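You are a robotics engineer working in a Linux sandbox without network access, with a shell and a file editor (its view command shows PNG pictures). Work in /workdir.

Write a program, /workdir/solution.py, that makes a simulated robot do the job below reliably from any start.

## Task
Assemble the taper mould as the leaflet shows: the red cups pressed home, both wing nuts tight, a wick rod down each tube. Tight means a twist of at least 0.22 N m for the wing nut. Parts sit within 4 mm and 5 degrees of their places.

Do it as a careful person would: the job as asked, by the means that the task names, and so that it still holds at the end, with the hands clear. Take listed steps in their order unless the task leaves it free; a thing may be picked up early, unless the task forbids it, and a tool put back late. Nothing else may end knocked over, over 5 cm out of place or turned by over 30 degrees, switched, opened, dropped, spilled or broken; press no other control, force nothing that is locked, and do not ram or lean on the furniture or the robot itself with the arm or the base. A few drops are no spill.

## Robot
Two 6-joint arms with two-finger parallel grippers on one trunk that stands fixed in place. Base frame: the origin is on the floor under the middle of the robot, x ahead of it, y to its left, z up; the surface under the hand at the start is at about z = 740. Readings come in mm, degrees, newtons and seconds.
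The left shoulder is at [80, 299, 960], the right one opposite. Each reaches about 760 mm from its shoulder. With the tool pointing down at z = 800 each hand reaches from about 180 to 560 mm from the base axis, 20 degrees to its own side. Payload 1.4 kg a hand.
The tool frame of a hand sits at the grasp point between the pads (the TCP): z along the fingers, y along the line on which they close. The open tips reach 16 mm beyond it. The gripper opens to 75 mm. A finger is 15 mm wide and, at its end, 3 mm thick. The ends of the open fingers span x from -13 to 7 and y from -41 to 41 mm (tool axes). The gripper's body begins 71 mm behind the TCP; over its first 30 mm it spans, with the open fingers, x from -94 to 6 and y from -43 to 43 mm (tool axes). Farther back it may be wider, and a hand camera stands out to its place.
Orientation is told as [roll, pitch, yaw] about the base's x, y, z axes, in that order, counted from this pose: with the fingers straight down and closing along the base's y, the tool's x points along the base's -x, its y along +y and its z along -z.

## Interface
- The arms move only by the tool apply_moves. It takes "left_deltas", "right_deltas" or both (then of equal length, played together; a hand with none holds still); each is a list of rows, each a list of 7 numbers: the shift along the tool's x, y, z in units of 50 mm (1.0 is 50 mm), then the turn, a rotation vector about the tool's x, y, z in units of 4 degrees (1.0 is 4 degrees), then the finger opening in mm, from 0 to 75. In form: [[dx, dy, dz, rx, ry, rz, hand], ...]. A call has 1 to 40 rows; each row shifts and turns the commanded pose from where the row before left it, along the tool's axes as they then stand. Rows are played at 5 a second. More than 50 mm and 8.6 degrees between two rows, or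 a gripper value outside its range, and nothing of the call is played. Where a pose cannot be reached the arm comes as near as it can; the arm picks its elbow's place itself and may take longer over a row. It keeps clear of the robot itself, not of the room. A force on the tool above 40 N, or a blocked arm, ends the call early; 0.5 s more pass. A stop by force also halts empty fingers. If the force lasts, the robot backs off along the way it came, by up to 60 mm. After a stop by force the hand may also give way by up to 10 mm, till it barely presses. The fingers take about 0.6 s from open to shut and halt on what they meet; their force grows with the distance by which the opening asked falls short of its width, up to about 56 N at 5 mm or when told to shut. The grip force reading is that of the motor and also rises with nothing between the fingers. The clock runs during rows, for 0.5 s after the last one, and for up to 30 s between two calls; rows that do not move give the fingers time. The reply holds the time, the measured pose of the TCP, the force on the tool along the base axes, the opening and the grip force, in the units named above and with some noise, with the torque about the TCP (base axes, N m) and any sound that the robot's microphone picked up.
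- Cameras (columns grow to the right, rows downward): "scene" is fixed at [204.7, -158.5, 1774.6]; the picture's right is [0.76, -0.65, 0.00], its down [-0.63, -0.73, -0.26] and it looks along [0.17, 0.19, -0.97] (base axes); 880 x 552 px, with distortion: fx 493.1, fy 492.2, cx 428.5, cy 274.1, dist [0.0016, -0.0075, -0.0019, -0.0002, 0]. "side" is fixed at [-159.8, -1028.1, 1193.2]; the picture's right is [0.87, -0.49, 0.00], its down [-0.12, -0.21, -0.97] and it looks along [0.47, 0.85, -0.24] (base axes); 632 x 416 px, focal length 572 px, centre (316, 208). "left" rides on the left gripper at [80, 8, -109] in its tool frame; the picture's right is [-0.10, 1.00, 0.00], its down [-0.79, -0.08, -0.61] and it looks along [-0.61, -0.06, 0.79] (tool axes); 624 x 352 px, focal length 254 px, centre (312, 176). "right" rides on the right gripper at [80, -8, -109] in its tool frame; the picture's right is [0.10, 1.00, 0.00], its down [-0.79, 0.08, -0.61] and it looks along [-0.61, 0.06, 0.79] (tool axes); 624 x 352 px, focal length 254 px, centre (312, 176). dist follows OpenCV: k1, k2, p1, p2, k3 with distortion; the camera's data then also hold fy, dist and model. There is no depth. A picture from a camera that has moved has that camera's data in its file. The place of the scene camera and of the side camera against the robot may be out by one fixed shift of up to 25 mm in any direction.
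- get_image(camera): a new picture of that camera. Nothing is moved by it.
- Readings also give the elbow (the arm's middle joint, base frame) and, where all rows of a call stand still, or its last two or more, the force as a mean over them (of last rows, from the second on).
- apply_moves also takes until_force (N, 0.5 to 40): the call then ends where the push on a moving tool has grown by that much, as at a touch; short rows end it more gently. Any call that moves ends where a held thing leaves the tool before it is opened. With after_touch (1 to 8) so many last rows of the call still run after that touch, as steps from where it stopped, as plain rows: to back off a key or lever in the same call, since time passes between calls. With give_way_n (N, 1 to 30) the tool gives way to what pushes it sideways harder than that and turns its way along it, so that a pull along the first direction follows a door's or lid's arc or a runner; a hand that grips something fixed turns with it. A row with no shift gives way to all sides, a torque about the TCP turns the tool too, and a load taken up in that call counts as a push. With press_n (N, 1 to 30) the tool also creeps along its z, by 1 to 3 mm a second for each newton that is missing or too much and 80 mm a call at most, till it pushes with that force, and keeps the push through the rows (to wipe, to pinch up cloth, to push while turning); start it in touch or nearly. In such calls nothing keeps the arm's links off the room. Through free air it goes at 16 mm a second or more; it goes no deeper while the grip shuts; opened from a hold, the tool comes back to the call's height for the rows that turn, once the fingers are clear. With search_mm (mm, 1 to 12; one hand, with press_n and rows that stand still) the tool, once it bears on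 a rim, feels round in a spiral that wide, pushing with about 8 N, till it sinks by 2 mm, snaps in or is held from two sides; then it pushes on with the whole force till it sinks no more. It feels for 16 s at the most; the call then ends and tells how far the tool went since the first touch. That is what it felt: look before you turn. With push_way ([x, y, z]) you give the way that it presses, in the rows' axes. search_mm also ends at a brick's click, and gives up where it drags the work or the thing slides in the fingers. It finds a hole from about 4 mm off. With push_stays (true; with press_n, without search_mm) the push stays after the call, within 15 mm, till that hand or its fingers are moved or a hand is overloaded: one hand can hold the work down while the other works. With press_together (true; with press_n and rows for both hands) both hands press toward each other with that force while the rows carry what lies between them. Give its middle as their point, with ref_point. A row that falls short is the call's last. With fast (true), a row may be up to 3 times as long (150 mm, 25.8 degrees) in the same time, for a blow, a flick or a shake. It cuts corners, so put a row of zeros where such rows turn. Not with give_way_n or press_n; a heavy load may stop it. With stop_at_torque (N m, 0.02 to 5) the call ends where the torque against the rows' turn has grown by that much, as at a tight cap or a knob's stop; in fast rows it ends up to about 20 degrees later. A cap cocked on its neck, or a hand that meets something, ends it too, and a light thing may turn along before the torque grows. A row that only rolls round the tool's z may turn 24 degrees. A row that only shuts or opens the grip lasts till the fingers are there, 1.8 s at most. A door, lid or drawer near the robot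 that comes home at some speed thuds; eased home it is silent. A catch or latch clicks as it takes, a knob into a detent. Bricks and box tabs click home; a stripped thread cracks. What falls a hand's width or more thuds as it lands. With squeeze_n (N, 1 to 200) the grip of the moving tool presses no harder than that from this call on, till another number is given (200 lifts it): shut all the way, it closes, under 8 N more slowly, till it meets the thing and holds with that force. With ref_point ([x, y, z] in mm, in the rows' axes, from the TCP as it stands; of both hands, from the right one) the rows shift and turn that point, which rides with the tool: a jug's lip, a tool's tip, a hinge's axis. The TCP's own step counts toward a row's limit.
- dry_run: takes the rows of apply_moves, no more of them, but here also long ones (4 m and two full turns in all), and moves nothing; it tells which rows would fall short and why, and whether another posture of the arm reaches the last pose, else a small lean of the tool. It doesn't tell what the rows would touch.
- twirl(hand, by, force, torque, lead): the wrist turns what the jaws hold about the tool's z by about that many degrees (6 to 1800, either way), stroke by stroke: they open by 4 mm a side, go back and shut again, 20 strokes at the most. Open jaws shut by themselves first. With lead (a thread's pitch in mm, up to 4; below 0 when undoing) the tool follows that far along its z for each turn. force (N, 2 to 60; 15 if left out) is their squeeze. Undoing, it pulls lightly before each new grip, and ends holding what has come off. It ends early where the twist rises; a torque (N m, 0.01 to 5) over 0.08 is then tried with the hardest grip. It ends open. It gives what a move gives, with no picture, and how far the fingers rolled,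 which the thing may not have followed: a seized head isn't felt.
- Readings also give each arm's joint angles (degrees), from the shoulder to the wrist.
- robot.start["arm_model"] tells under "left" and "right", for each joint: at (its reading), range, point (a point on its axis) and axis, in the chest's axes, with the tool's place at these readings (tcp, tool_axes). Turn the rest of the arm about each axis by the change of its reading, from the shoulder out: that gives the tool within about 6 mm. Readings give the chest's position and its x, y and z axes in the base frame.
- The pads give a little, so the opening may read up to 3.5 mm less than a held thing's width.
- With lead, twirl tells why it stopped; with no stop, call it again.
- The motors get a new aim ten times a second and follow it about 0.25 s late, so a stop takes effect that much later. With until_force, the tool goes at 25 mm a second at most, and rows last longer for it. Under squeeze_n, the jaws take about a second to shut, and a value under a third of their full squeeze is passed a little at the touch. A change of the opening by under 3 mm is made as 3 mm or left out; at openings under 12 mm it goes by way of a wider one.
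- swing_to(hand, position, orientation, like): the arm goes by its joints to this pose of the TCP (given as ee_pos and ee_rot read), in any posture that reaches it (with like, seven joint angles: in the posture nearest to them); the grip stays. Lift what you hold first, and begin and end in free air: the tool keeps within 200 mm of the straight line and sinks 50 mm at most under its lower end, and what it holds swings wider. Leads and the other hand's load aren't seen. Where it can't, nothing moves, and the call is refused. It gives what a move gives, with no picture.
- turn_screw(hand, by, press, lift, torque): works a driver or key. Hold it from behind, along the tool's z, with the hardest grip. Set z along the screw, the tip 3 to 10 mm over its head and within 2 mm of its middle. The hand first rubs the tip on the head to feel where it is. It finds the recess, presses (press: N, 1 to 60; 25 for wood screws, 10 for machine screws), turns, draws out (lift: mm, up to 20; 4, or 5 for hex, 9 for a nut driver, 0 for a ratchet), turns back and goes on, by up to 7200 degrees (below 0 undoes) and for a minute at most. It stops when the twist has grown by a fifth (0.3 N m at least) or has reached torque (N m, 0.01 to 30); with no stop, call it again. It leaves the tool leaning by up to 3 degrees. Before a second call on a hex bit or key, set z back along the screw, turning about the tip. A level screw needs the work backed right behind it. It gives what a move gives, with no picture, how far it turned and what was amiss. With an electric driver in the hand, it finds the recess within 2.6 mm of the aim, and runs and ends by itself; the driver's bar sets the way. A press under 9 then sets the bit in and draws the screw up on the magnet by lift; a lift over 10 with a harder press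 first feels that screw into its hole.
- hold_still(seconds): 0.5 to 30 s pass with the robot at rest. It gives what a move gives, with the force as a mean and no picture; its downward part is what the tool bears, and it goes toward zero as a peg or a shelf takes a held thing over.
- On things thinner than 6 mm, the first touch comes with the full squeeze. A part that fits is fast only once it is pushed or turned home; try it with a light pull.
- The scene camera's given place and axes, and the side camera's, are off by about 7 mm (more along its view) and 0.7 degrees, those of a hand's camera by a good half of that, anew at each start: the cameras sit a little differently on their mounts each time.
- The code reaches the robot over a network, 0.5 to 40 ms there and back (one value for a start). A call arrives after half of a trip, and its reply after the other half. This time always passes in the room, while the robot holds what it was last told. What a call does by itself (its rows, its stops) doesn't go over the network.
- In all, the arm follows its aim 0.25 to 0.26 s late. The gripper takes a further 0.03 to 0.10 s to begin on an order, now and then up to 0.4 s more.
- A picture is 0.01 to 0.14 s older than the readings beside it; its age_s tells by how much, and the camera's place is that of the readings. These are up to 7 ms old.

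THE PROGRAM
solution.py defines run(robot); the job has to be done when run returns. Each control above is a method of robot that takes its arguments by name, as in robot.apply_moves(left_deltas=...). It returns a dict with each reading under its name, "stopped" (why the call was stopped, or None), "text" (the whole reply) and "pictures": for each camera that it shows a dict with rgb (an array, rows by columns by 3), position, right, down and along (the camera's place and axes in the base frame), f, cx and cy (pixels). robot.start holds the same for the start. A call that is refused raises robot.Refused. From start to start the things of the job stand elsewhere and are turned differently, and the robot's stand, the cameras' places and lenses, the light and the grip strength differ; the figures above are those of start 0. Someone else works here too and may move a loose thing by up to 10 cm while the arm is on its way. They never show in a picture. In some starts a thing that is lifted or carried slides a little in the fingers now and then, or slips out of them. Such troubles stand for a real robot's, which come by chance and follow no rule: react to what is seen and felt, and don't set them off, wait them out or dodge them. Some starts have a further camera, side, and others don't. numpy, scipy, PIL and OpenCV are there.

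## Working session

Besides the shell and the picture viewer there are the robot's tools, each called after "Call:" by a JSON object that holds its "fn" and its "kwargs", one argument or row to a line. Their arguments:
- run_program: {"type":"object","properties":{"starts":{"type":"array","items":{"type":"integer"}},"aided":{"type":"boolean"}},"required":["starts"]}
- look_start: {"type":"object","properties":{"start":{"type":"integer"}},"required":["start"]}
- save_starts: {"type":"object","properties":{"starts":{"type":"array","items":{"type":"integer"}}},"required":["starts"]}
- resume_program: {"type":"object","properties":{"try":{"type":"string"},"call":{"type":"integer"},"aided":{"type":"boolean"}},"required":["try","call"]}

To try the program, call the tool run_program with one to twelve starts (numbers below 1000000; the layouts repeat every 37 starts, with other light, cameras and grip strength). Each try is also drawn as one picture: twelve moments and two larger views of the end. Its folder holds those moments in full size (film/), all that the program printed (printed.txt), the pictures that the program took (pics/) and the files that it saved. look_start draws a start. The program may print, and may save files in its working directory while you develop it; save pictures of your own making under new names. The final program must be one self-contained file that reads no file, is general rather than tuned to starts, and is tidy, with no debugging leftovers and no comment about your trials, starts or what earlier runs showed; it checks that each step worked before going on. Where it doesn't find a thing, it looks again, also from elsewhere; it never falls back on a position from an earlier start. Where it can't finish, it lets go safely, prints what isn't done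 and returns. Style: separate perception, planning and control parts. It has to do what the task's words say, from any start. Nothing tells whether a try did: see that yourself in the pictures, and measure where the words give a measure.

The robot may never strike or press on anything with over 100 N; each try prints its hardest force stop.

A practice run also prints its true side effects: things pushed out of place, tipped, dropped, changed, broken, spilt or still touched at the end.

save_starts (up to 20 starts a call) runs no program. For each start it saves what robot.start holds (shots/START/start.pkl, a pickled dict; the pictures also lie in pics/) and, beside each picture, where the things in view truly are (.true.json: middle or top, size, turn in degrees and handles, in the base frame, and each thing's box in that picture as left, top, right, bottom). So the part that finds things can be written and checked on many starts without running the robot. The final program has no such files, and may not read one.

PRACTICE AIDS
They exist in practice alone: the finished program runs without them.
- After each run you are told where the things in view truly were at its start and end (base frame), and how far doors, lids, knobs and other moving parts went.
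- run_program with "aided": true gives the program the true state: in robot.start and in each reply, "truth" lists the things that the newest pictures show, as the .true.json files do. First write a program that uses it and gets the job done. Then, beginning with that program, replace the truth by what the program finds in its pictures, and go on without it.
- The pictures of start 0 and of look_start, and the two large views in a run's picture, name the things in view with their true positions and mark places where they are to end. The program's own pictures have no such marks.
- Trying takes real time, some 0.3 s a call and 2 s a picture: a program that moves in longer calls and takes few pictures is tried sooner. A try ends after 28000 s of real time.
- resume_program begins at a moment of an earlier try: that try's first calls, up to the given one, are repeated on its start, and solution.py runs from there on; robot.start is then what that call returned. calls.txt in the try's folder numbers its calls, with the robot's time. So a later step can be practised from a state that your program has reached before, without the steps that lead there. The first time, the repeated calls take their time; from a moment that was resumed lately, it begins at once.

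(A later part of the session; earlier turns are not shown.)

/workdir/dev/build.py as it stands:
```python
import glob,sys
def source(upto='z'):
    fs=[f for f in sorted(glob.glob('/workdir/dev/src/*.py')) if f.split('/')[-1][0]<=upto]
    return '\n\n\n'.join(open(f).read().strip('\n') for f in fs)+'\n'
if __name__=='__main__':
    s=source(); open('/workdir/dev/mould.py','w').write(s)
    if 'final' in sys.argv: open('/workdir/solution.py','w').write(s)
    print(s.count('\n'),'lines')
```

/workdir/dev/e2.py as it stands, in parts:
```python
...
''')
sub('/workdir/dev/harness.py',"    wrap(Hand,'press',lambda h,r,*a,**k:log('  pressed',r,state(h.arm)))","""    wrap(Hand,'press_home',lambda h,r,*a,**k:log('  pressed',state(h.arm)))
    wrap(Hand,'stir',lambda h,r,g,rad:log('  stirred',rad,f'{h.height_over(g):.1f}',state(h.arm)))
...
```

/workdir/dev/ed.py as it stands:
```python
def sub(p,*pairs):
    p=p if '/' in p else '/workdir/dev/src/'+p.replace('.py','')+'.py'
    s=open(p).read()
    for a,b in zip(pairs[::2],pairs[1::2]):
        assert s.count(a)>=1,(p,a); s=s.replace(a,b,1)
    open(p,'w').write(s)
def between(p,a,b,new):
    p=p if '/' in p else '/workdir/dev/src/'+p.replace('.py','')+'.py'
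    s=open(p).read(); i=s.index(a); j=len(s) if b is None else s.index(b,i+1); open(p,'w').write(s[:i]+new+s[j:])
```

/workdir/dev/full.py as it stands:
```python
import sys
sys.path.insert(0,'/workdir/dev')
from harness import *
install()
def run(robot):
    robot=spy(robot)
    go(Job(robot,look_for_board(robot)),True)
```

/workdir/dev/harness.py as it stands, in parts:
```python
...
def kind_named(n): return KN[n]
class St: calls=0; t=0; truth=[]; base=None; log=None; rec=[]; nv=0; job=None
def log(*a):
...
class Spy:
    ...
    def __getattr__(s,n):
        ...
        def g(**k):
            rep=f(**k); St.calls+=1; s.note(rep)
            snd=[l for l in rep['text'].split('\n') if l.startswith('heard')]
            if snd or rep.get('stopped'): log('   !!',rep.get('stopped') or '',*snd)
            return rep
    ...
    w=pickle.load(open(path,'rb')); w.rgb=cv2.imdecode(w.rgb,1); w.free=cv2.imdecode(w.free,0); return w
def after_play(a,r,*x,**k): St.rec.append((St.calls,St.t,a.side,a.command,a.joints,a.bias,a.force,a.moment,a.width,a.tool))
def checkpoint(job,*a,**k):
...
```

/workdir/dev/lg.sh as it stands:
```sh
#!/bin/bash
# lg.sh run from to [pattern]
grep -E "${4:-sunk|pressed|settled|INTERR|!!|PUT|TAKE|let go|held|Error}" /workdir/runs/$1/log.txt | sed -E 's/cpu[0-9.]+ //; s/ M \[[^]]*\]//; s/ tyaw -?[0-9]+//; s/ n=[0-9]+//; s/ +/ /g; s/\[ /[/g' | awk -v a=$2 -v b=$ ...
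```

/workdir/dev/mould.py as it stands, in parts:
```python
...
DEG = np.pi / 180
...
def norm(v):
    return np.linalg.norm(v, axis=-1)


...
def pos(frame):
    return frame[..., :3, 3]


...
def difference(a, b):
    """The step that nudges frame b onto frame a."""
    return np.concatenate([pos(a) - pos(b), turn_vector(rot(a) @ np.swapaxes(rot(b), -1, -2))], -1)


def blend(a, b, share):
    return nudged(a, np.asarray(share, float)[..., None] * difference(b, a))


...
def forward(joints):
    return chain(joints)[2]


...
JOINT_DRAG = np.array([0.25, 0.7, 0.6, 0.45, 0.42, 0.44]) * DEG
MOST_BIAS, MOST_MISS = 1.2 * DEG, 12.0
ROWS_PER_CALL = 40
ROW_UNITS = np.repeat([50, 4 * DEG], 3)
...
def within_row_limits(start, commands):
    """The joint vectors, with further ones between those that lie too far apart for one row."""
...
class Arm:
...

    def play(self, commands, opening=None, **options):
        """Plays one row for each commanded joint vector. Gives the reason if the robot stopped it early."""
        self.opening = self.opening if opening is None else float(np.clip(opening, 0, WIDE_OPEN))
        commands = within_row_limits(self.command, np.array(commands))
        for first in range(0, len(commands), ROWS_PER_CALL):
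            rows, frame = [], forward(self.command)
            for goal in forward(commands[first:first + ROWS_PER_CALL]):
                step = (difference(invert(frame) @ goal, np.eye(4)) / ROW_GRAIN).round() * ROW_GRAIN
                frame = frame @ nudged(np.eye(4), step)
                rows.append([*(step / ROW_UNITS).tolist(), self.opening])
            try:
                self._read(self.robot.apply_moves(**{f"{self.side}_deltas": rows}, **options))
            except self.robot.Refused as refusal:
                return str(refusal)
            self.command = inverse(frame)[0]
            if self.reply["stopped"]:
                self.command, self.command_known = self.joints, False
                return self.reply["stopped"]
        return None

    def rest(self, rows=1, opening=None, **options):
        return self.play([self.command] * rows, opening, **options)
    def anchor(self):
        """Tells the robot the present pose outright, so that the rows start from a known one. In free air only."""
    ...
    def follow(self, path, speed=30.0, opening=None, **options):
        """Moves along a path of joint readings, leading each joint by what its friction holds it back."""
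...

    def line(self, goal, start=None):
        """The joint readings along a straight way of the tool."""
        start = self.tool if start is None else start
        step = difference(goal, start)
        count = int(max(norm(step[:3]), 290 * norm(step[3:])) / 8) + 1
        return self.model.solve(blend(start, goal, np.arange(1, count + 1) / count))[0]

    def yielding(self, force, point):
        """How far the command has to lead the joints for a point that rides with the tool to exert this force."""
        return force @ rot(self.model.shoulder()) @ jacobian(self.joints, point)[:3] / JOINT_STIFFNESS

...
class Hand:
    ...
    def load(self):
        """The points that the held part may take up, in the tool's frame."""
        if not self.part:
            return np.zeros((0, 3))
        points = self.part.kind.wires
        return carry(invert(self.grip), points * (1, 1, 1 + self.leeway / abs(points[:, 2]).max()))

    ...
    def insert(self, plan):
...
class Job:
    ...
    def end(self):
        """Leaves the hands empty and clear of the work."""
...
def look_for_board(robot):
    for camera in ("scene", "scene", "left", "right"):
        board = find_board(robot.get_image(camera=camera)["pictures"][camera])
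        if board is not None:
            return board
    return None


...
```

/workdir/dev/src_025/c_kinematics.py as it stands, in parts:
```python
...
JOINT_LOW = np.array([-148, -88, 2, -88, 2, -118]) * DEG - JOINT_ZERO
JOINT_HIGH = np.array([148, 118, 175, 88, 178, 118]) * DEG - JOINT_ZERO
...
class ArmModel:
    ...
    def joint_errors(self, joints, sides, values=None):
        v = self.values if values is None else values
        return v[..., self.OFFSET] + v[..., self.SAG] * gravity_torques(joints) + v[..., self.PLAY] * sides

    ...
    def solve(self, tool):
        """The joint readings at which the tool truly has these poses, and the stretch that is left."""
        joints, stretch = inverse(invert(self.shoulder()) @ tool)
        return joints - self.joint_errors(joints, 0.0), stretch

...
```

```bash
cd /workdir/dev; python3 - <<'EOF'
import pickle,glob,numpy as np
np.set_printoptions(precision=1,suppress=True,linewidth=200)
for d in sorted(glob.glob('../runs/025*')+glob.glob('../runs/026*')):
    try: R=pickle.load(open(d+'/rec.pkl','rb'))
    except Exception as e: print(d,e); continue
    o=d[-12:]
    for s in('left','right'):
        B=np.degrees([r[5] for r in R if r[2]==s])[:,1:]
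        o+=f'  {s[0]} med {np.median(B,0)} max {abs(B).max(0)}'
    print(o)
EOF
```

```text
025_start111  l med [-0.4 -0.1 -0.1 -0.1 -0.3] max [0.4 0.1 0.1 0.1 0.3]  r med [-0.4  0.5 -0.4 -0.1 -0.6] max [0.4 0.5 0.4 0.1 0.6]
025_start112  l med [-0.   0.  -0.1  0.   0.1] max [0.  0.  0.1 0.  0.1]  r med [ 0.5 -0.6  0.3 -0.2 -0. ] max [0.5 0.6 0.3 0.2 0. ]
025_start113  l med [-0.4  0.6 -0.6  0.1 -0.3] max [0.4 0.6 0.6 0.1 0.3]  r med [ 0.   0.3 -0.3 -0.1 -0.6] max [0.  0.3 0.3 0.1 0.6]
025_start114  l med [ 0.3 -0.1  0.2  0.   0.1] max [0.3 0.1 0.2 0.  0.1]  r med [ 0.5 -0.7  0.3 -0.   0.1] max [0.5 0.7 0.3 0.  0.1]
025_start117  l med [ 1.  -4.2  2.8  0.1  0.1] max [1.  4.2 2.8 0.1 0.1]  r med [ 0.4 -0.4 -0.  -0.2 -0.3] max [0.4 0.4 0.  0.2 0.3]
025_start118  l med [  62.4 -259.5  373.5  355.5 -316.1] max [ 62.4 259.5 373.5 355.5 316.1]  r med [0. 0. 0. 0. 0.] max [0. 0. 0. 0. 0.]
025_start119  l med [ 0.3 -0.1 -0.1  0.2  0. ] max [0.3 0.1 0.1 0.2 0. ]  r med [0.4 0.1 0.  0.2 0. ] max [0.4 0.1 0.  0.2 0. ]
025_start122  l med [ 0.2 -0.2 -0.   0.4 -0. ] max [0.2 0.2 0.  0.4 0. ]  r med [ 0.1  0.2 -0.3 -0.1 -0.3] max [0.1 0.2 0.3 0.1 0.3]
025_start124  l med [-0.6  0.1 -0.2 -0.   0.1] max [0.6 0.1 0.2 0.  0.1]  r med [ 0.1 -0.5  0.1 -0.  -0. ] max [0.1 0.5 0.1 0.  0. ]
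025_start127  l med [-0.  -0.2 -0.   0.1 -0. ] max [0.  0.2 0.  0.1 0. ]  r med [-0.3 -0.5  0.4 -0.1 -1. ] max [0.3 0.5 0.4 0.1 1. ]
025_start145  l med [ 0.1 -0.3 -0.   0.1 -0. ] max [0.1 0.3 0.  0.1 0. ]  r med [ 0.1 -0.1 -0.2 -0.1 -0. ] max [0.1 0.1 0.2 0.1 0. ]
025_start146  l med [-0.   0.6 -0.3  0.1 -0.3] max [0.  0.6 0.3 0.1 0.3]  r med [ 0.2 -0.3 -0.1 -0.1 -0.7] max [0.2 0.3 0.1 0.1 0.7]
026_start112  l med [ 0.2 -0.3  0.1 -0.   0. ] max [0.8 0.8 0.5 0.1 0.3]  r med [ 0.3 -0.3  0.1  0.   0. ] max [0.6 1.4 0.8 0.4 0.1]
026_start113  l med [ 0.2 -0.4  0.2  0.   0.1] max [0.7 0.8 0.4 0.5 0.3]  r med [ 0.2 -0.8  0.4 -0.   0. ] max [1.1 2.2 1.2 0.3 0.2]
026_start114  l med [ 0.2 -0.1  0.   0.   0. ] max [0.7 1.2 0.9 0.3 0.7]  r med [ 0.1 -0.2  0.1 -0.1  0. ] max [1.7 2.4 1.9 1.8 1. ]
026_start115  l med [ 0.1 -0.3 -0.2  0.5 -0.1] max [0.7 1.1 1.1 0.9 0.6]  r med [ 0.2 -0.8  0.5 -0.   0.1] max [1.7 3.8 3.6 0.7 0.3]
026_start116  l med [-0.  -0.2  0.2 -0.1  0.2] max [0.4 0.6 0.7 0.4 0.6]  r med [ 0.3 -0.3 -0.  -0.1 -0. ] max [0.7 0.7 0.3 0.4 0.2]
026_start118  l med [ 0.  -0.2  0.  -0.   0. ] max [0.7 0.7 0.5 0.5 0.2]  r med [ 0.3 -0.3  0.2 -0.1  0.2] max [0.5 0.6 0.3 0.2 0.3]
026_start119  l med [ 0.2 -0.2 -0.   0.   0. ] max [1.8 0.6 1.5 0.5 0.3]  r med [ 0.2 -1.2  1.4  0.3  0. ] max [2.1 6.  6.9 0.6 0.2]
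026_start124  l med [ 0.2 -0.3  0.1 -0.   0. ] max [0.6 1.3 0.6 0.8 0.2]  r med [ 0.  -0.2  0.   0.   0. ] max [2.8 2.  3.2 0.3 0.3]
026_start135  l med [ 0.3 -0.2  0.  -0.1  0.1] max [1.5 1.5 1.6 2.5 0.4]  r med [0.3 0.1 0.5 0.1 0. ] max [1.6 1.1 1.8 0.4 0.3]
026_start136  l med [ 0.1 -0.1  0.   0.   0. ] max [0.4 0.6 0.4 0.4 0.1]  r med [ 0.2 -0.1 -0.  -0.   0. ] max [0.7 0.5 0.3 0.2 0.2]
026_start143  l med [-0.  -0.1 -0.1  0.   0. ] max [0.4 0.8 0.5 0.2 0.1]  r med [ 1.2 -1.2  1.2 -0.9 -0.2] max [ 7.8 10.2 12.   0.9  0.2]
026_start144  l med [ 0.2 -0.2  0.1 -0.   0. ] max [1.  0.9 0.6 0.3 0.2]  r med [ 0.1 -0.2  0.  -0.   0. ] max [0.7 1.2 0.6 0.8 0.2]
```

```bash
cd /workdir/dev; cat > rc.py <<'EOF'
import pickle,sys,numpy as np
np.set_printoptions(precision=1,suppress=True,linewidth=200)
R=pickle.load(open(f'/workdir/runs/{sys.argv[1]}/rec.pkl','rb')); a,b=map(int,sys.argv[2:4]); side=sys.argv[4] if len(sys.argv)>4 else ''
for r in R:
    if a<=r[0]<=b and r[2].startswith(side): print(r[0],r[2][0],'q',np.degrees(r[4]),'cmd-q',np.degrees(r[3]-r[4]),'bias',np.degrees(r[5])[1:],'F',r[6].round(),'tcp',r[9][:3,3].round())
EOF
python3 rc.py 026_start115 38 56 r; echo; python3 rc.py 026_start115 300 332 r; sed -n 44,50p ../runs/026_start115/calls.txt | cut -c1-200
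```

```text
38 r q [ 42.3  63.3 -57.1  -7.9   0.2  25.9] cmd-q [ 0.1  0.3  0.5 -0.3 -0.4  0.3] bias [ 0.1 -0.1  0.1 -0.   0. ] F [2. 2. 0.] tcp [-82.  18. 808.]
40 r q [ 42.2  63.3 -55.4 -10.1   0.3  25.8] cmd-q [ 0.1  0.1 -0.1  0.1 -0.   0.1] bias [ 0.1 -0.1  0.1 -0.   0. ] F [ 2.  1. -0.] tcp [-81.  18. 799.]
41 r q [ 42.3  64.2 -53.7 -12.9   0.4  26. ] cmd-q [ 0.1  0.3 -0.1  0.  -0.1 -0.1] bias [-0.1 -0.  -0.1  0.   0.1] F [ 1.  0. -0.] tcp [-81.  19. 784.]
42 r q [ 42.3  64.2 -53.7 -12.8   0.3  26. ] cmd-q [ 0.1  0.3 -0.1 -0.1  0.  -0.1] bias [-0.1 -0.  -0.1  0.   0.1] F [ 1. -0.  0.] tcp [-82.  19. 784.]
44 r q [ 41.9  62.7 -57.5  -7.    0.3  26.1] cmd-q [ 0.  -0.9 -0.6  0.1 -0.1  0.1] bias [-0.1 -0.  -0.1  0.   0.1] F [-2. -1. -0.] tcp [-82.  16. 813.]
45 r q [ 42.   62.2 -57.3  -7.1   0.3  26.1] cmd-q [0. 0. 0. 0. 0. 0.] bias [-0.1 -0.  -0.1  0.   0.1] F [ 2.  2. -0.] tcp [-82.  17. 817.]
46 r q [ 42.1  62.2 -57.3  -7.1   0.3  26.1] cmd-q [-0.1 -0.1 -0.   0.   0.   0. ] bias [-0.1 -0.  -0.1  0.   0.1] F [ 1.  0. -0.] tcp [-83.  18. 816.]
47 r q [ 42.1  61.2 -62.8  -0.5   0.3  26.1] cmd-q [ 0.   0.1 -2.1  1.4  0.   0.2] bias [-0.1 -0.  -0.1  0.   0.1] F [-0. -0. -2.] tcp [-83.  16. 849.]
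49 r q [-64.8 -10.1   0.1   0.8  -0.7  -0.1] cmd-q [-0.5 -0.5  0.4 -0.3  0.3 -0.3] bias [-0.1 -0.  -0.1  0.   0.1] F [ 0.  0. -0.] tcp [-353. -468. 1015.]
51 r q [ 39.7  62.9 -68.3   3.4   0.8  -2.1] cmd-q [ 0.2  0.7 -0.3  0.  -0.2  0. ] bias [-0.1 -0.  -0.1  0.   0.1] F [-3. -3. -1.] tcp [-87.  17. 859.]
53 r q [ 39.6  64.3 -58.7  -7.2   0.2  -1.7] cmd-q [ 0.1 -0.1  0.9 -0.5 -0.4  0.5] bias [-0.1 -0.  -0.1  0.   0.1] F [2. 1. 1.] tcp [-84.  15. 805.]
55 r q [ 39.6  64.2 -56.6  -9.3   0.6  -1.7] cmd-q [ 0.  -0.3  0.  -0.3  0.1  0.1] bias [-0.1 -0.  -0.1  0.   0.1] F [-1. -1.  0.] tcp [-86.  16. 797.]
56 r q [ 39.7  64.2 -56.5  -9.8   0.4  -1.6] cmd-q [-0.1 -0.4 -0.   0.  -0.1  0.1] bias [-0.2 -0.  -0.1 -0.   0.1] F [ 0. -1. -0.] tcp [-86.  17. 796.]

306 r q [ 52.6  53.3 -53.1 -33.3   3.8   6.2] cmd-q [ 0.3  1.8 -6.1  4.5  0.6  0.4] bias [-0.1 -2.   2.5  0.1  0.1] F [-0. -0. -1.] tcp [-98. 175. 882.]
308 r q [ 52.8  54.6 -44.9 -42.8   3.9   6.1] cmd-q [ 0.2  0.8 -2.9  3.5  0.5  0.1] bias [-0.1 -2.   2.5  0.1  0.1] F [1. 0. 1.] tcp [-100.  174.  836.]
310 r q [ 52.8  55.3 -43.2 -45.3   3.9   6. ] cmd-q [ 0.1 -0.2 -3.3  4.1  0.2  0.2] bias [-0.1 -2.   2.5  0.1  0.1] F [2. 0. 0.] tcp [-100.  175.  822.]
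311 r q [ 52.9  55.4 -44.1 -44.    3.7   6.1] cmd-q [ 0.1 -0.4 -3.3  3.8  0.4  0.1] bias [-0.3 -2.   2.3  0.2  0.1] F [ 0. -1.  0.] tcp [-101.  174.  824.]
312 r q [ 52.9  55.3 -44.1 -43.7   3.5   6. ] cmd-q [ 0.  -0.4 -3.3  3.6  0.4  0.3] bias [-0.3 -2.   2.2  0.3  0.2] F [-0.  0.  0.] tcp [-102.  174.  825.]
313 r q [ 52.9  56.2 -42.6 -46.7   3.4   6.2] cmd-q [ 0.  -0.4 -2.9  3.6  0.3  0.1] bias [-0.3 -2.4  2.9  0.2  0.1] F [-3. -3. -0.] tcp [-100.  175.  812.]
314 r q [ 52.9  56.2 -42.6 -46.8   3.6   6.1] cmd-q [ 0.  -0.3 -2.8  3.6  0.2  0.2] bias [-0.3 -2.4  2.9  0.2  0.1] F [ 1.  0. -1.] tcp [-100.  176.  813.]
316 r q [ 52.7  55.  -44.  -43.8   3.6   6.2] cmd-q [-0.  -1.7 -3.9  4.   0.1  0.1] bias [-0.3 -2.4  2.9  0.2  0.1] F [-0. -0. -1.] tcp [-100.  173.  827.]
317 r q [ 31.5  36.3 -24.9 -43.5  -8.2 -14.6] cmd-q [-0.2  0.5 -2.9  3.3 -0.1 -0.1] bias [-0.3 -2.4  2.9  0.2  0.1] F [0. 0. 1.] tcp [ -4. -26. 891.]
319 r q [ 31.5  38.7 -22.9 -45.2  -7.1 -14.8] cmd-q [-0.1  0.2 -3.   3.8  0.2 -0.2] bias [-0.3 -2.4  2.9  0.2  0.1] F [0. 1. 0.] tcp [-11. -27. 861.]
320 r q [ 31.5  38.8 -22.  -46.6  -7.7 -14.7] cmd-q [-0.1 -0.3 -3.3  4.   0.1  0.1] bias [-0.3 -2.4  2.9  0.2  0.1] F [-0.  0.  0.] tcp [ -9. -28. 857.]
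321 r q [ 31.6  38.9 -22.3 -46.4  -7.7 -14.8] cmd-q [-0.2 -0.5 -3.1  3.8  0.   0.1] bias [-0.4 -1.9  2.2  0.1  0.1] F [-1.  0. -0.] tcp [ -9. -27. 857.]
322 r q [ 31.5  38.8 -22.  -46.7  -7.8 -14.8] cmd-q [-0.1 -0.4 -3.3  4.1 -0.1  0.2] bias [-0.4 -2.   2.4  0.   0.1] F [ 0.  0. -1.] tcp [ -9. -28. 857.]
323 r q [ 31.5  38.8 -22.  -46.7  -7.8 -14.7] cmd-q [-0.1 -0.4 -3.3  4.1 -0.1  0.1] bias [-0.4 -2.   2.4 -0.   0.1] F [-1. -0. -0.] tcp [ -9. -28. 857.]
325 r q [ 31.5  38.8 -22.1 -46.6  -7.7 -14.7] cmd-q [-0.1 -0.5 -3.2  3.9 -0.1  0.1] bias [-0.4 -2.4  2.8 -0.1  0.1] F [0. 0. 0.] tcp [ -9. -29. 857.]
326 r q [ 31.5  38.8 -22.1 -46.5  -7.9 -14.8] cmd-q [-0.1 -0.5 -3.2  3.8  0.2  0.2] bias [-0.5 -2.   2.2  0.1  0.1] F [-1. -1. -0.] tcp [ -9. -29. 857.]
327 r q [ 31.5  38.8 -21.9 -46.7  -8.1 -14.8] cmd-q [-0.1 -0.5 -3.3  4.   0.2  0.2] bias [-0.5 -2.1  2.3  0.1  0.1] F [-1. -0. -0.] tcp [ -9. -29. 857.]
328 r q [ 31.5  38.8 -22.  -46.4  -7.9 -14.7] cmd-q [-0.1 -0.5 -3.2  3.8  0.1  0.1] bias [-0.5 -2.   2.2  0.1  0.1] F [-1. -1. -1.] tcp [ -9. -29. 857.]
330 r q [ 31.6  38.8 -21.4 -48.3  -7.9 -14.6] cmd-q [-0.2  0.3 -2.3  3.2  0.3 -0. ] bias [-0.4 -2.2  2.6  0.   0.2] F [-0. -1.  5.] tcp [ -7. -26. 856.]
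331 r q [ 31.5  38.9 -21.6 -48.1  -7.9 -14.9] cmd-q [-0.1  0.6 -2.1  4.6 -0.1  0.2] bias [-0.4 -2.2  2.6  0.   0.2] F [-1. -0.  4.] tcp [ -6. -27. 856.]
332 r q [ 31.4  38.9 -21.5 -48.3  -7.8 -14.7] cmd-q [-0.   0.2 -2.1  3.2  0.2  0.1] bias [-0.4 -2.2  2.6  0.   0.2] F [-0.  0.  3.] tcp [ -5. -27. 856.]
44 86.0 s apply_moves
45 87.2 s apply_moves
46 88.8 s apply_moves
47 90.3 s apply_moves
48 91.3 s swing_to
49 96.6 s apply_moves
50 96.7 s get_image
```

```bash
cd /workdir/dev; python3 rc.py 026_start115 57 306 r | cut -c1-135 | awk 'NR%3==0 || NR>60' | tail -50; grep -n "short\|reach" ../runs/026_start115/printed.txt | head
```

```text
59 r q [ 39.7  64.5 -54.4 -12.7   0.2  -1.5] cmd-q [-0.   0.3 -0.4  0.2 -0.  -0.1] bias [-0.1  0.3 -0.3 -0.   0. ] F [-1. -0.  1.] tcp 
64 r q [ 29.1  62.1 -57.2  -7.4  -0.1  61. ] cmd-q [-0.2 -0.1  0.7 -0.6 -0.   0. ] bias [-0.1  0.3 -0.3 -0.   0. ] F [-2. -1. -0.] tcp 
67 r q [ 29.   62.1 -56.6  -8.    0.5  61. ] cmd-q [-0.1  0.   0.2 -0.  -0.1  0.1] bias [-0.  -0.1  0.  -0.1  0.1] F [-2. -1.  0.] tcp 
71 r q [ 29.   62.3 -56.7  -7.6   0.5  61.2] cmd-q [-0.1 -0.1  0.  -0.2  0.   0. ] bias [-0.  -0.1 -0.  -0.   0. ] F [ 2.  0. -1.] tcp 
76 r q [ 29.   62.5 -53.9 -11.1   0.5  61.1] cmd-q [-0.1  0.3 -0.8  0.5 -0.  -0. ] bias [-0.1 -2.   2.5  0.1  0.1] F [-1.  1. -1.] tcp 
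79 r q [ 28.9  63.1 -54.6 -10.7   0.6  61.2] cmd-q [-0.  -0.2 -0.1  0.1 -0.1 -0.1] bias [-0.1 -2.   2.5  0.1  0.1] F [-3. -1. -0.] tcp 
83 r q [-64.7 -10.4  -0.1  -0.   -0.5   0.2] cmd-q [-0.5 -0.4  0.5 -0.3  0.  -0.6] bias [-0.1 -2.   2.5  0.1  0.1] F [ 0. -0.  1.] tcp 
174 r q [ 30.6  64.  -65.8   9.4  19.5 -58.2] cmd-q [-0.1  1.1 -7.   7.9  0.1 -0.1] bias [-0.1 -2.   2.5  0.1  0.1] F [-1. -1. -0.] tcp
```

```bash
cd /workdir/dev; ls ../runs/026_start115 | head -20; W=200 ./lg.sh 026_start115 160 182 .; python3 rc.py 026_start115 160 200 r; grep -rn "fell short\|falls short" ../runs/*/printed.txt ../runs/*/log.txt 2>/dev/null | head -5
```

```text
calls.txt
ck
film
film.png
log.txt
mould_used.py
pics
printed.txt
rec.pkl
solution.py
views
 160 315 settled [1.7 -3.2 7.3] tcp [-119.7 24.3 793. ] sl 46 F [-1.8 0.9 0.5] w 26.4 g 6
 161 318 sunk [1.5 -1.8 2.9] tcp [-120. 25.7 776.1] sl 46 F [0.8 1. 2. ] w 26.4 g 5
 162 319 let go cup [-118.5 28.2 769.4] tilt 91 err [-0.5 -1.8 0.4] ttilt 90 tcp [-120.3 25.6 775.4] sl 46 F [0.8 -1.2 0.7] w 42.4 g 0
 163 321 checkpoint 163
 163 321 planned 6.0
 163 321 TAKE left cup [-118.5 28.2 769. ] tilt 90 err [-0.5 -1.8 -0. ] ttilt 90 cost 6.0 slant 47 open 48
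 165 325 look45 l 191/224 s9 m[0.4 -0.3 0.2]
 165 325 revised cup [-118.9 29.9 768.9] tilt 90 err [-0.9 -0.1 -0.1] ttilt 90
 167 327 look46 l 145/168 s5 m[0.3 -0.4 0.3]
 167 327 INTERR Trying again: the part lies otherwise than it seemed.
 169 330 checkpoint 169
 169 330 planned 12.5
 170 338 TAKE right cup [-118.3 29.7 769. ] tilt 90 err [-0.3 -0.3 -0. ] ttilt 90 cost 12.5 slant 22 open 48
 172 343 look47 r 137/142 s5 m[0.3 0. -0.2]
 172 343 INTERR Trying again: the part lies otherwise than it seemed.
 174 347 checkpoint 174
 174 347 planned 12.2
 175 353 TAKE left cup [-118.4 30. 768.3] tilt 90 err [-0.4 0. -0.7] ttilt 90 cost 12.2 slant 37 open 48
 177 360 look48 l 198/214 s5 m[0.3 0. -0.1]
 177 360 INTERR Trying again: the part lies otherwise than it seemed.
 179 363 checkpoint 179
 179 363 planned 6.6
 179 363 TAKE left cup [-118.3 29.6 768.7] tilt 90 err [-0.3 -0.4 -0.3] ttilt 90 cost 6.6 slant 47 open 48
 181 367 look49 l 186/218 s4 m[0.5 -0.1 0.1]
 181 367 revised cup [-118.1 29.7 768.7] tilt 90 err [-0.1 -0.3 -0.3] ttilt 90
171 r q [ 30.9  63.8 -62.5   8.   19.5 -58.1] cmd-q [ 0.4  0.7  0.   0.1  0.3 -0.4] bias [-0.1 -2.   2.5  0.1  0.1] F [1. 1. 1.] tcp [-105.   24.  858.]
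173 r q [ 30.9  63.8 -62.5   8.   19.5 -58.2] cmd-q [ 0.3  0.7  0.   0.   0.3 -0.3] bias [-0.1 -2.   2.5  0.1  0.1] F [-1.  0. -0.] tcp [-105.   24.  858.]
174 r q [ 30.6  64.  -65.8   9.4  19.5 -58.2] cmd-q [-0.1  1.1 -7.   7.9  0.1 -0.1] bias [-0.1 -2.   2.5  0.1  0.1] F [-1. -1. -0.] tcp [-99.  28. 869.]
175 r q [-65.6 -11.    5.3  -4.6   0.4   0.6] cmd-q [ 0.4  0.2 -4.9  4.2 -0.8 -0.1] bias [-0.1 -2.   2.5  0.1  0.1] F [ 2. -1.  0.] tcp [-354. -472.  995.]
```

```bash
cd /workdir/dev; cat > ../solution.py <<'EOF'
import sys
sys.path.insert(0,'/workdir/dev')
from harness import *
def run(robot):
    job=Job(robot,look_for_board(robot)); a=job.hands['right'].arm; a.anchor()
    for q2,q4,q5 in((50,8,19.5),(45,-40,0),(45,30,0),(45,0,0)):
        q=np.array([-20,q2,-55,q4,q5,0.])*DEG
        a.follow(np.linspace(a.joints,q,12)[1:],30); a.anchor()
        print('---',q2,q4,q5)
        for q3 in range(-58,-90,-4):
            q[2]=q3*DEG; q[1]=(q2+(-55-q3)/2)*DEG; q[3]=(q4+(-55-q3)/2)*DEG
            a.play([q]*2)
            t=[l for l in a.reply['text'].split('\n') if not l.startswith(('left','right_','t:','chest','right joint'))]
            print(q3,(a.joints-q)/DEG,'dist',round(norm(pos(forward(q)))),round(norm(pos(forward(a.joints)))),t)
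        a.anchor()
EOF
```

```text
(no output)
```

Call:
{"fn": "run_program", "kwargs": {
  "starts": [115]
}}

```text
start 115: the program ran to its end; ended at 45 s after 46 calls; force stops 0; side effects: none; picture: runs/027_start115/film.png
truly, at the start (base frame, mm): mould tube middle [540.0, 327.0, 794.0], turned 156.0 degrees; wick rod middle [414.0, -340.0, 810.0], turned -90.0 degrees; mould tube middle [411.0, 158.0, 794.0], turned -23.0 degrees; wick rod middle [484.0, -341.0, 810.0], turned -90.0 degrees; mould tube middle [581.0, 264.0, 794.0], turned -73.0 degrees; wick rod middle [554.0, -340.0, 810.0], turned -90.0 degrees; mould tube middle [370.0, 321.0, 794.0], turned -151.0 degrees; wick rod middle [626.0, -341.0, 810.0], turned -90.0 degrees; guide plate middle [637.0, -20.0, 771.0], turned -90.0 degrees; tip cup middle [456.0, 229.0, 768.0], turned -43.0 degrees; tip cup middle [716.0, 350.0, 756.0], turned 86.0 degrees; tip cup middle [429.0, -1.0, 768.0], turned 91.0 degrees; tip cup middle [648.0, 253.0, 768.0], turned -8.0 degrees; wing nut middle [555.0, -269.0, 760.0], turned -46.0 degrees; wing nut middle [512.0, -225.0, 760.0], turned -5.0 degrees; mould base middle [510.0, -20.0, 812.0], turned -90.0 degrees
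truly, at the end (base frame, mm): mould tube middle [540.0, 327.0, 794.0], turned 156.0 degrees; wick rod middle [414.0, -340.0, 810.0], turned -90.0 degrees; mould tube middle [411.0, 158.0, 794.0], turned -23.0 degrees; wick rod middle [484.0, -341.0, 810.0], turned -90.0 degrees; mould tube middle [581.0, 264.0, 794.0], turned -73.0 degrees; wick rod middle [554.0, -340.0, 810.0], turned -90.0 degrees; mould tube middle [370.0, 321.0, 794.0], turned -151.0 degrees; wick rod middle [626.0, -341.0, 810.0], turned -90.0 degrees; guide plate middle [637.0, -20.0, 771.0], turned -90.0 degrees; tip cup middle [456.0, 229.0, 768.0], turned -43.0 degrees; tip cup middle [716.0, 350.0, 756.0], turned 86.0 degrees; tip cup middle [429.0, -1.0, 768.0], turned 91.0 degrees; tip cup middle [648.0, 253.0, 768.0], turned -8.0 degrees; wing nut middle [555.0, -269.0, 760.0], turned -46.0 degrees; wing nut middle [512.0, -225.0, 760.0], turned -5.0 degrees; mould base middle [510.0, -20.0, 812.0], turned -90.0 degrees
-0.1 -3.9  6.9 -5.1 -0.1  0.1] dist 438 438 ['right hand out of reach, approached as far as the arm can: row 1 (row 1: joint 4 at its end (1 is at the shoulder); short by 6.0 mm and 0.0 degrees)']
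-74 [-0.1 -5.6 10.4 -7.1 -0.   0.1] dist 440 440 []
-78 [-0.1 -7.5 14.2 -9.1 -0.   0.1] dist 442 440 []
-82 [ -0.1  -9.5  18.2 -11.1  -0.    0.1] dist 444 440 ['right hand out of reach, approached as far as the arm can: row 1 (row 1: joint 4 at its end (1 is at the shoulder); short by 4.0 mm and 0.0 degrees)']
-86 [ -0.1 -11.1  21.6 -13.1  -0.1  -0.2] dist 445 442 []
--- 45 -40 0
-58 [-0.1 -0.8  0.5 -0.3  0.1  0.1] dist 616 616 []
-62 [-0.  -1.   1.2 -0.8  0.1  0.2] dist 620 620 []
-66 [-0.  -1.1  1.4 -0.9  0.1  0.2] dist 624 624 []
-70 [-0.1 -1.3  1.8 -1.2  0.1  0.2] dist 628 627 []
-74 [ 0.  -1.1  1.5 -1.   0.1  0.2] dist 630 630 []
-78 [ 0.  -1.2  1.9 -1.2  0.1  0.1] dist 633 633 []
-82 [-0.  -1.5  1.9 -1.2  0.1  0.2] dist 634 634 []
-86 [ 0.  -2.2  3.7 -2.2  0.1  0.1] dist 635 636 []
--- 45 30 0
-58 [ -0.    2.   -2.2 -20.8  -0.2  -0.3] dist 336 425 ['right hand out of reach, approached as far as the arm can: row 1 (row 1: joint 4 at its end (1 is at the shoulder); short by 22.0 mm and 5.0 degrees)']
-62 [ -0.   -0.5   2.5 -22.8  -0.2  -0.3] dist 340 423 []
-66 [ -0.   -2.5   6.5 -24.8  -0.2  -0.3] dist 344 423 ['right hand out of reach, approached as far as the arm can: row 1 (row 1: joint 4 at its end (1 is at the shoulder); short by 7.0 mm and 0.0 degrees)']
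-70 [ -0.   -4.6  10.  -26.9  -0.2  -0.3] dist 347 425 []
-74 [ -0.   -6.5  14.  -28.8  -0.2  -0.3] dist 350 425 ['right hand out of reach, approached as far as the arm can: row 1 (row 1: joint 4 at its end (1 is at the shoulder); short by 5.0 mm and 0.0 degrees)']
-78 [ -0.   -8.6  18.  -30.8  -0.2  -0.3] dist 352 425 []
-82 [  0.  -10.6  21.6 -32.8  -0.2  -0.3] dist 354 426 []
-86 [ -0.  -12.6  25.5 -34.8  -0.2  -0.3] dist 355 426 ['right hand out of reach, approached as far as the arm can: row 1 (row 1: joint 4 at its end (1 is at the shoulder); short by 3.0 mm and 0.0 degrees)']
--- 45 0 0
-58 [-0.1 -0.6 -0.   0.1  0.1  0.1] dist 457 457 []
-62 [-0.1 -0.5  0.3 -0.1  0.1  0.1] dist 462 461 []
-66 [-0.  -0.6  0.3 -0.1  0.1  0. ] dist 465 465 []
-70 [-0.1 -0.9  1.  -0.4  0.1  0. ] dist 468 467 []
-74 [ 0.1 -0.5  1.6 -1.1  0.   0. ] dist 471 471 []
-78 [ 0.  -2.5  3.6 -3.1  0.  -0. ] dist 473 477 []
-82 [ 0.  -2.8  4.8 -5.6  0.  -0. ] dist 475 486 []
-86 [ 0.  -3.5  6.4 -7.9  0.  -0. ] dist 476 494 []
```

```bash
cd /workdir/dev; cp full.py ../solution.py; grep -n "JOINT_LOW\b" src/c_kinematics.py | head -3; sed -n '/^class ArmModel/,$p' src/c_kinematics.py; python3 - <<'EOF'
import pickle,glob,numpy as np
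np.set_printoptions(precision=1,suppress=True,linewidth=200)
for d in sorted(glob.glob('../runs/025*')+glob.glob('../runs/026*')):
    R=pickle.load(open(d+'/rec.pkl','rb')); o=d[-12:]
    for s in('left','right'):
        Q=np.degrees([r[4] for r in R if r[2]==s]); C=np.degrees([r[3] for r in R if r[2]==s])
        o+=f'  {s[0]} q4max {Q[:,3].max():.1f} cmd {C[:,3].max():.1f} q3min {Q[:,2].min():.0f} q2 {Q[:,1].min():.0f} {Q[:,1].max():.0f} q6 {abs(Q[:,5]).max():.0f}'
    print(o)
EOF
```

```text
12:JOINT_LOW = np.array([-148, -88, 2, -88, 2, -118]) * DEG - JOINT_ZERO
class ArmModel:
    """Where an arm and its camera truly are for given readings; learnt from sightings of the board.

    The unknowns are the shoulder's pose, the joints' offsets, their sag under the arm's weight, their play
    (which takes the side of the last motion), and the camera's seat on the hand.
    """

    BASE, OFFSET, SAG, PLAY, SEAT = (slice(i, i + 6) for i in range(0, 30, 6))
    EXPECTED = np.r_[0, 0, 0, np.r_[0, -0.8, 0, np.zeros(6), 0, 0.04, 0.03, 0.5, 0.15, 0.05,
                                    -0.16, -0.045, -0.02, -0.015, -0.05, -0.04] * DEG, np.zeros(6)]
    SPREAD = np.r_[18, 18, 8, np.r_[0.6, 0.6, 1.0, 1.5, 1.0, 1.0, 2.5, 2.5, 3.0, 0.01, 0.04, 0.04, 0.25, 0.3, 0.3,
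                                    0.03, 0.02, 0.03, 0.03, 0.03, 0.04] * DEG, 4, 4, 4, np.full(3, 0.45 * DEG)]
    UNEXPLAINED = np.diag(np.r_[np.full(3, 0.35), np.full(3, 0.06 * DEG)] ** 2)

    def __init__(self, shoulder, camera_seat):
        self.nominal_shoulder, self.nominal_seat = shoulder, camera_seat
        self.values, self.covariance = self.EXPECTED.copy(), np.diag(self.SPREAD ** 2)
        self.sightings, self.seat_sightings = [], []

    def shoulder(self, values=None):
        return nudged(self.nominal_shoulder, (self.values if values is None else values)[..., self.BASE])

    def seat(self, values=None):
        return nudged(self.nominal_seat, (self.values if values is None else values)[..., self.SEAT])

    def joint_errors(self, joints, sides, values=None):
        v = self.values if values is None else values
        return v[..., self.OFFSET] + v[..., self.SAG] * gravity_torques(joints) + v[..., self.PLAY] * sides

    def tool(self, joints, sides=0.0, values=None):
        return self.shoulder(values) @ forward(joints + self.joint_errors(joints, sides, values))

    def camera(self, joints, sides, values=None):
        return self.tool(joints, sides, values) @ self.seat(values)

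    def solve(self, tool):
        """The joint readings at which the tool truly has these poses, and the stretch that is left."""
        joints, stretch = inverse(invert(self.shoulder()) @ tool)
        return joints - self.joint_errors(joints, 0.0), stretch

    def _camera_slopes(self, joints, sides):
        steps = np.diag(self.SPREAD * 1e-3)
        moved = self.camera(joints[..., None, :], sides[..., None, :], self.values + steps)
        change = difference(moved, self.camera(joints, sides)[..., None, :, :]) / np.diag(steps)[:, None]
        return np.swapaxes(change, -1, -2)

    def camera_doubt(self, joints, sides):
        slopes = self._camera_slopes(joints, sides)
        return slopes @ self.covariance @ slopes.T + self.UNEXPLAINED

    def learn_seat(self, seat, information):
        self.seat_sightings.append((seat, information))
        self._refit()

    def learn(self, joints, sides, camera, information):
        weight = np.linalg.solve(np.eye(6) + information @ self.UNEXPLAINED, information)
        self.sightings.append((joints, sides, camera, weight))
        del self.sightings[12:-48]
        self._refit()

    def _refit(self):
        for _ in range(3):
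            normal = np.diag(self.SPREAD ** -2.0)
            pull = normal @ (self.EXPECTED - self.values)
            for seat, information in self.seat_sightings:
                weight = information / len(self.seat_sightings)
                normal[self.SEAT, self.SEAT] += weight
                pull[self.SEAT] += weight @ difference(seat, self.seat())
            if self.sightings:
                joints, sides, cameras, weights = map(np.array, zip(*self.sightings))
                slopes, errors = self._camera_slopes(joints, sides), difference(cameras, self.camera(joints, sides))
                misfit = np.einsum("ni,nij,nj->n", errors, weights, errors)
                weights = weights / (1 + misfit / (20 + 3 * np.median(misfit)))[:, None, None]
                weighted = np.swapaxes(slopes, 1, 2) @ weights
                normal += (weighted @ slopes).sum(0)
                pull += (weighted @ errors[..., None]).sum(0)[:, 0]
            self.covariance = np.linalg.inv(normal)
            self.values = self.values + self.covariance @ pull


025_start111  l q4max 10.2 cmd 10.5 q3min -68 q2 -11 76 q6 93  r q4max 11.4 cmd 15.0 q3min -67 q2 -13 66 q6 111
025_start112  l q4max 9.2 cmd 10.2 q3min -68 q2 -11 71 q6 94  r q4max 5.4 cmd 10.2 q3min -78 q2 -10 68 q6 85
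025_start113  l q4max 0.8 cmd 1.3 q3min -68 q2 -11 67 q6 92  r q4max 9.0 cmd 8.4 q3min -68 q2 -10 72 q6 102
025_start114  l q4max 10.1 cmd 10.2 q3min -69 q2 -11 73 q6 104  r q4max 8.2 cmd 8.2 q3min -68 q2 -10 72 q6 103
025_start117  l q4max 8.9 cmd 14.5 q3min -70 q2 -11 71 q6 96  r q4max 10.5 cmd 10.8 q3min -76 q2 -11 76 q6 102
025_start118  l q4max 11.6 cmd 150.7 q3min -90 q2 -48 91 q6 106  r q4max 10.3 cmd 10.2 q3min -69 q2 -11 57 q6 85
025_start119  l q4max 3.2 cmd 3.5 q3min -66 q2 -11 74 q6 110  r q4max 9.3 cmd 9.2 q3min -79 q2 -10 70 q6 111
025_start122  l q4max 10.3 cmd 10.1 q3min -73 q2 -11 70 q6 106  r q4max 1.4 cmd 1.5 q3min -64 q2 -10 67 q6 91
025_start124  l q4max 10.3 cmd 10.2 q3min -68 q2 -11 69 q6 85  r q4max 7.2 cmd 6.9 q3min -63 q2 -10 62 q6 83
025_start127  l q4max 4.4 cmd 5.2 q3min -66 q2 -11 63 q6 97  r q4max 3.8 cmd 4.1 q3min -65 q2 -10 67 q6 112
025_start145  l q4max 8.8 cmd 9.2 q3min -68 q2 -11 72 q6 102  r q4max 8.2 cmd 9.9 q3min -73 q2 -10 74 q6 108
025_start146  l q4max 9.5 cmd 10.0 q3min -59 q2 -11 72 q6 106  r q4max 1.8 cmd 2.3 q3min -69 q2 -10 69 q6 107
026_start112  l q4max 9.2 cmd 10.2 q3min -69 q2 -11 68 q6 94  r q4max 8.2 cmd 10.2 q3min -68 q2 -10 71 q6 113
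026_start113  l q4max 12.0 cmd 20.2 q3min -75 q2 -11 66 q6 111  r q4max 10.2 cmd 10.1 q3min -69 q2 -10 70 q6 112
026_start114  l q4max 10.1 cmd 10.2 q3min -74 q2 -11 70 q6 109  r q4max 11.6 cmd 21.4 q3min -78 q2 -11 80 q6 109
026_start115  l q4max 8.9 cmd 9.8 q3min -70 q2 -11 77 q6 92  r q4max 9.4 cmd 17.2 q3min -68 q2 -12 73 q6 110
026_start116  l q4max 11.0 cmd 10.2 q3min -70 q2 -11 65 q6 110  r q4max 2.8 cmd 2.2 q3min -61 q2 -10 65 q6 96
026_start118  l q4max 7.9 cmd 8.0 q3min -70 q2 -11 71 q6 100  r q4max 10.3 cmd 10.2 q3min -70 q2 -11 57 q6 113
026_start119  l q4max 6.3 cmd 5.4 q3min -68 q2 -11 72 q6 110  r q4max 10.4 cmd 23.5 q3min -72 q2 -13 69 q6 84
026_start124  l q4max 10.2 cmd 10.2 q3min -68 q2 -10 72 q6 107  r q4max 11.8 cmd 22.5 q3min -73 q2 -12 71 q6 111
026_start135  l q4max 11.6 cmd 14.8 q3min -72 q2 -11 78 q6 114  r q4max 11.7 cmd 12.0 q3min -88 q2 -11 77 q6 113
026_start136  l q4max 9.1 cmd 8.6 q3min -68 q2 -11 76 q6 104  r q4max 7.9 cmd 8.3 q3min -68 q2 -11 73 q6 116
026_start143  l q4max 9.5 cmd 10.2 q3min -70 q2 -11 70 q6 91  r q4max 7.9 cmd 23.9 q3min -76 q2 -10 78 q6 102
026_start144  l q4max 9.0 cmd 9.7 q3min -68 q2 -11 76 q6 96  r q4max 10.1 cmd 10.2 q3min -69 q2 -11 71 q6 111
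```

```bash
cd /workdir/dev; python3 - <<'EOF'
from ed import *
sub('m_arm','''        commands = within_row_limits(self.command, np.array(commands))
''','''        commands = within_row_limits(self.command, self.within_range(np.array(commands)))
''',
'''            if self.reply["stopped"]:
                self.command, self.command_known = self.joints, False
                return self.reply["stopped"]
''','''            if self.reply["stopped"]:
                self.command, self.command_known = self.joints, False
                return self.reply["stopped"]
            if "out of reach" in self.reply["text"]:
                self.command, self.command_known = self.joints + self.bias, False
''',
'''    def play(self, commands''','''    def within_range(self, joints):
        """The nearest joint readings at which no joint, as read or as it truly stands, is at its end."""
        errors = self.model.joint_errors(joints, 0.0)
        return np.clip(joints, JOINT_LOW + END_MARGIN - errors.clip(max=0), JOINT_HIGH - END_MARGIN - errors.clip(0))

    def play(self, commands''',
'''MOST_BIAS, MOST_MISS = 1.2 * DEG, 12.0
''','''MOST_BIAS, END_MARGIN, MOST_MISS = 1.2 * DEG, 1.0 * DEG, 12.0
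''')
between('m_arm','    def line(self','    def yielding','''    def line(self, goal):
        """The joint readings along a straight way of the tool, as far as the arm can follow it."""
        step = difference(goal, self.tool)
        count = int(max(norm(step[:3]), 290 * norm(step[3:])) / 8) + 1
        path, stretch = self.model.solve(blend(self.tool, goal, np.arange(count + 1) / count))
        possible = (self.within_range(path) == path).all(1) & (stretch > 0)
        return path[1:max(np.argmin(np.r_[True, possible[1:], False]), 2)]

''')
s=open('harness.py').read()
s=s.replace("            if snd or rep.get('stopped')","            snd+=[l[:150] for l in rep['text'].split('\\n') if 'reach' in l or 'short' in l]\n            if St.t>St.cap: raise RuntimeError('time cap')\n            if snd or rep.get('stopped')")
s=s.replace("class St: calls=0;","class St: cap=3000; calls=0;")
s=s.replace("a.side,a.command,a.joints,a.bias,","a.side,a.command,a.joints,a.bias.copy(),")
open('harness.py','w').write(s)
EOF
sed -n '/^def inverse/,/^def /p' src/c_kinematics.py; cat hv.py; cat t41.py
```

```text
def inverse(tool):
    """Joints for tool poses in the shoulder's frame, and how much farther the arm could stretch."""
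    wrist = pos(tool) - rot(tool) @ WRIST_TO_TCP
    azimuth = np.arctan2(wrist[..., 1], wrist[..., 0])
    m = about(EZ, -azimuth) @ rot(tool) @ FINGERS_DOWN
    pitch = np.arctan2(m[..., 0, 2], m[..., 2, 2])
    out = norm(wrist[..., :2]) - SHOULDER_OFFSET + WRIST_LINK * np.sin(pitch)
    up = wrist[..., 2] + WRIST_LINK * np.cos(pitch)
    span = np.hypot(out, up)
    bend = np.arccos(np.clip((span ** 2 - UPPER_ARM ** 2 - FOREARM ** 2) / (2 * UPPER_ARM * FOREARM), -1, 1))
    shoulder = np.arctan2(out, up) - np.arctan2(FOREARM * np.sin(bend), UPPER_ARM + FOREARM * np.cos(bend))
    elbow = bend - np.pi / 2
    joints = [azimuth, shoulder, elbow, pitch - shoulder - elbow, -np.arcsin(np.clip(m[..., 1, 2], -1, 1)),
              np.arctan2(m[..., 1, 0], m[..., 1, 1])]
    return np.stack(joints, -1), UPPER_ARM + FOREARM - span


def jacobian(joints, point=(0, 0, 0)):
"""show held views: hv.py run n n n"""
from harness import *
def heldview(w,fit=True,scale=2):
    im=cv2.resize(w.rgb,None,fx=scale,fy=scale,interpolation=cv2.INTER_CUBIC)
    if w.hold:
        kind,grip=w.hold; c=copy.copy(w); c.camera=w.seat
        e=part_edges(c,kind,invert(grip)); e=e[~c.behind(e[:,0],bounds(finger_pieces(w.width)+HAND_BODY))]
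        for a in ((c.project(e[:,0])+.5)*scale).astype(int): cv2.circle(im,tuple(a.tolist()),1,(0,255,255),-1)
    return im
def grid_sheet(ims,n,name='/workdir/tmp/a.png'):
    ims=list(ims)
    while len(ims)%n: ims.append(ims[0]*0)
    cv2.imwrite(name,np.vstack([np.hstack(ims[i:i+n]) for i in range(0,len(ims),n)])[...,::-1])
if __name__=='__main__':
    ims=[]
    for a in sys.argv[1:]:
        if not a.isdigit(): run=a; continue
        w=load_view(f'/workdir/runs/{run}/views/{int(a):03d}.pkl'); im=heldview(w)[160:560,424:824].copy(); cv2.putText(im,a,(2,14),0,.5,(255,255,0)); ims.append(im)
    grid_sheet(ims,min(4,len(ims)))
"""held fits on stored views"""
from harness import *
import glob,collections
D=collections.defaultdict(list); only=sys.argv[1:]
for f in sorted(glob.glob('/workdir/runs/025_*/views/*.pkl')):
    w=pickle.load(open(f,'rb'))
    if not w.hold or w.hold[0].name.split()[-1] not in only: continue
    w=load_view(f); kind,grip=w.hold; fr=invert(grip); fit=fit_held(w,w.seat,kind,fr,w.width)
    sh=norm(carry(fit.frame,kind.vertices)-carry(fr,kind.vertices)).max(); loc=difference(invert(fr)@fit.frame,np.eye(4))
    D[kind.name].append((fit.share,sh,f.split('/')[3][9:],int(f[-7:-4]),w.width,loc/[1,1,1,DEG,DEG,DEG]))
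for k,v in D.items():
    print(k,len(v),'share',np.percentile([x[0] for x in v],[5,10,25,50,75]).round(2).tolist(),'shift',np.percentile([x[1] for x in v if x[0]>.55],[25,50,75,90,95]))
    for x in v:
        if x[1]>4.5 or x[0]<.3: print('  ',x[2],x[3],f'{x[0]:.2f} sh {x[1]:.1f} w {x[4]}',x[5])
```

```bash
cd /workdir/dev; export OMP_NUM_THREADS=1; python3 build.py; python3 hv.py 026_start143 58 59 60 63 026_start115 79 80 81 86
```

```text
2738 lines
```

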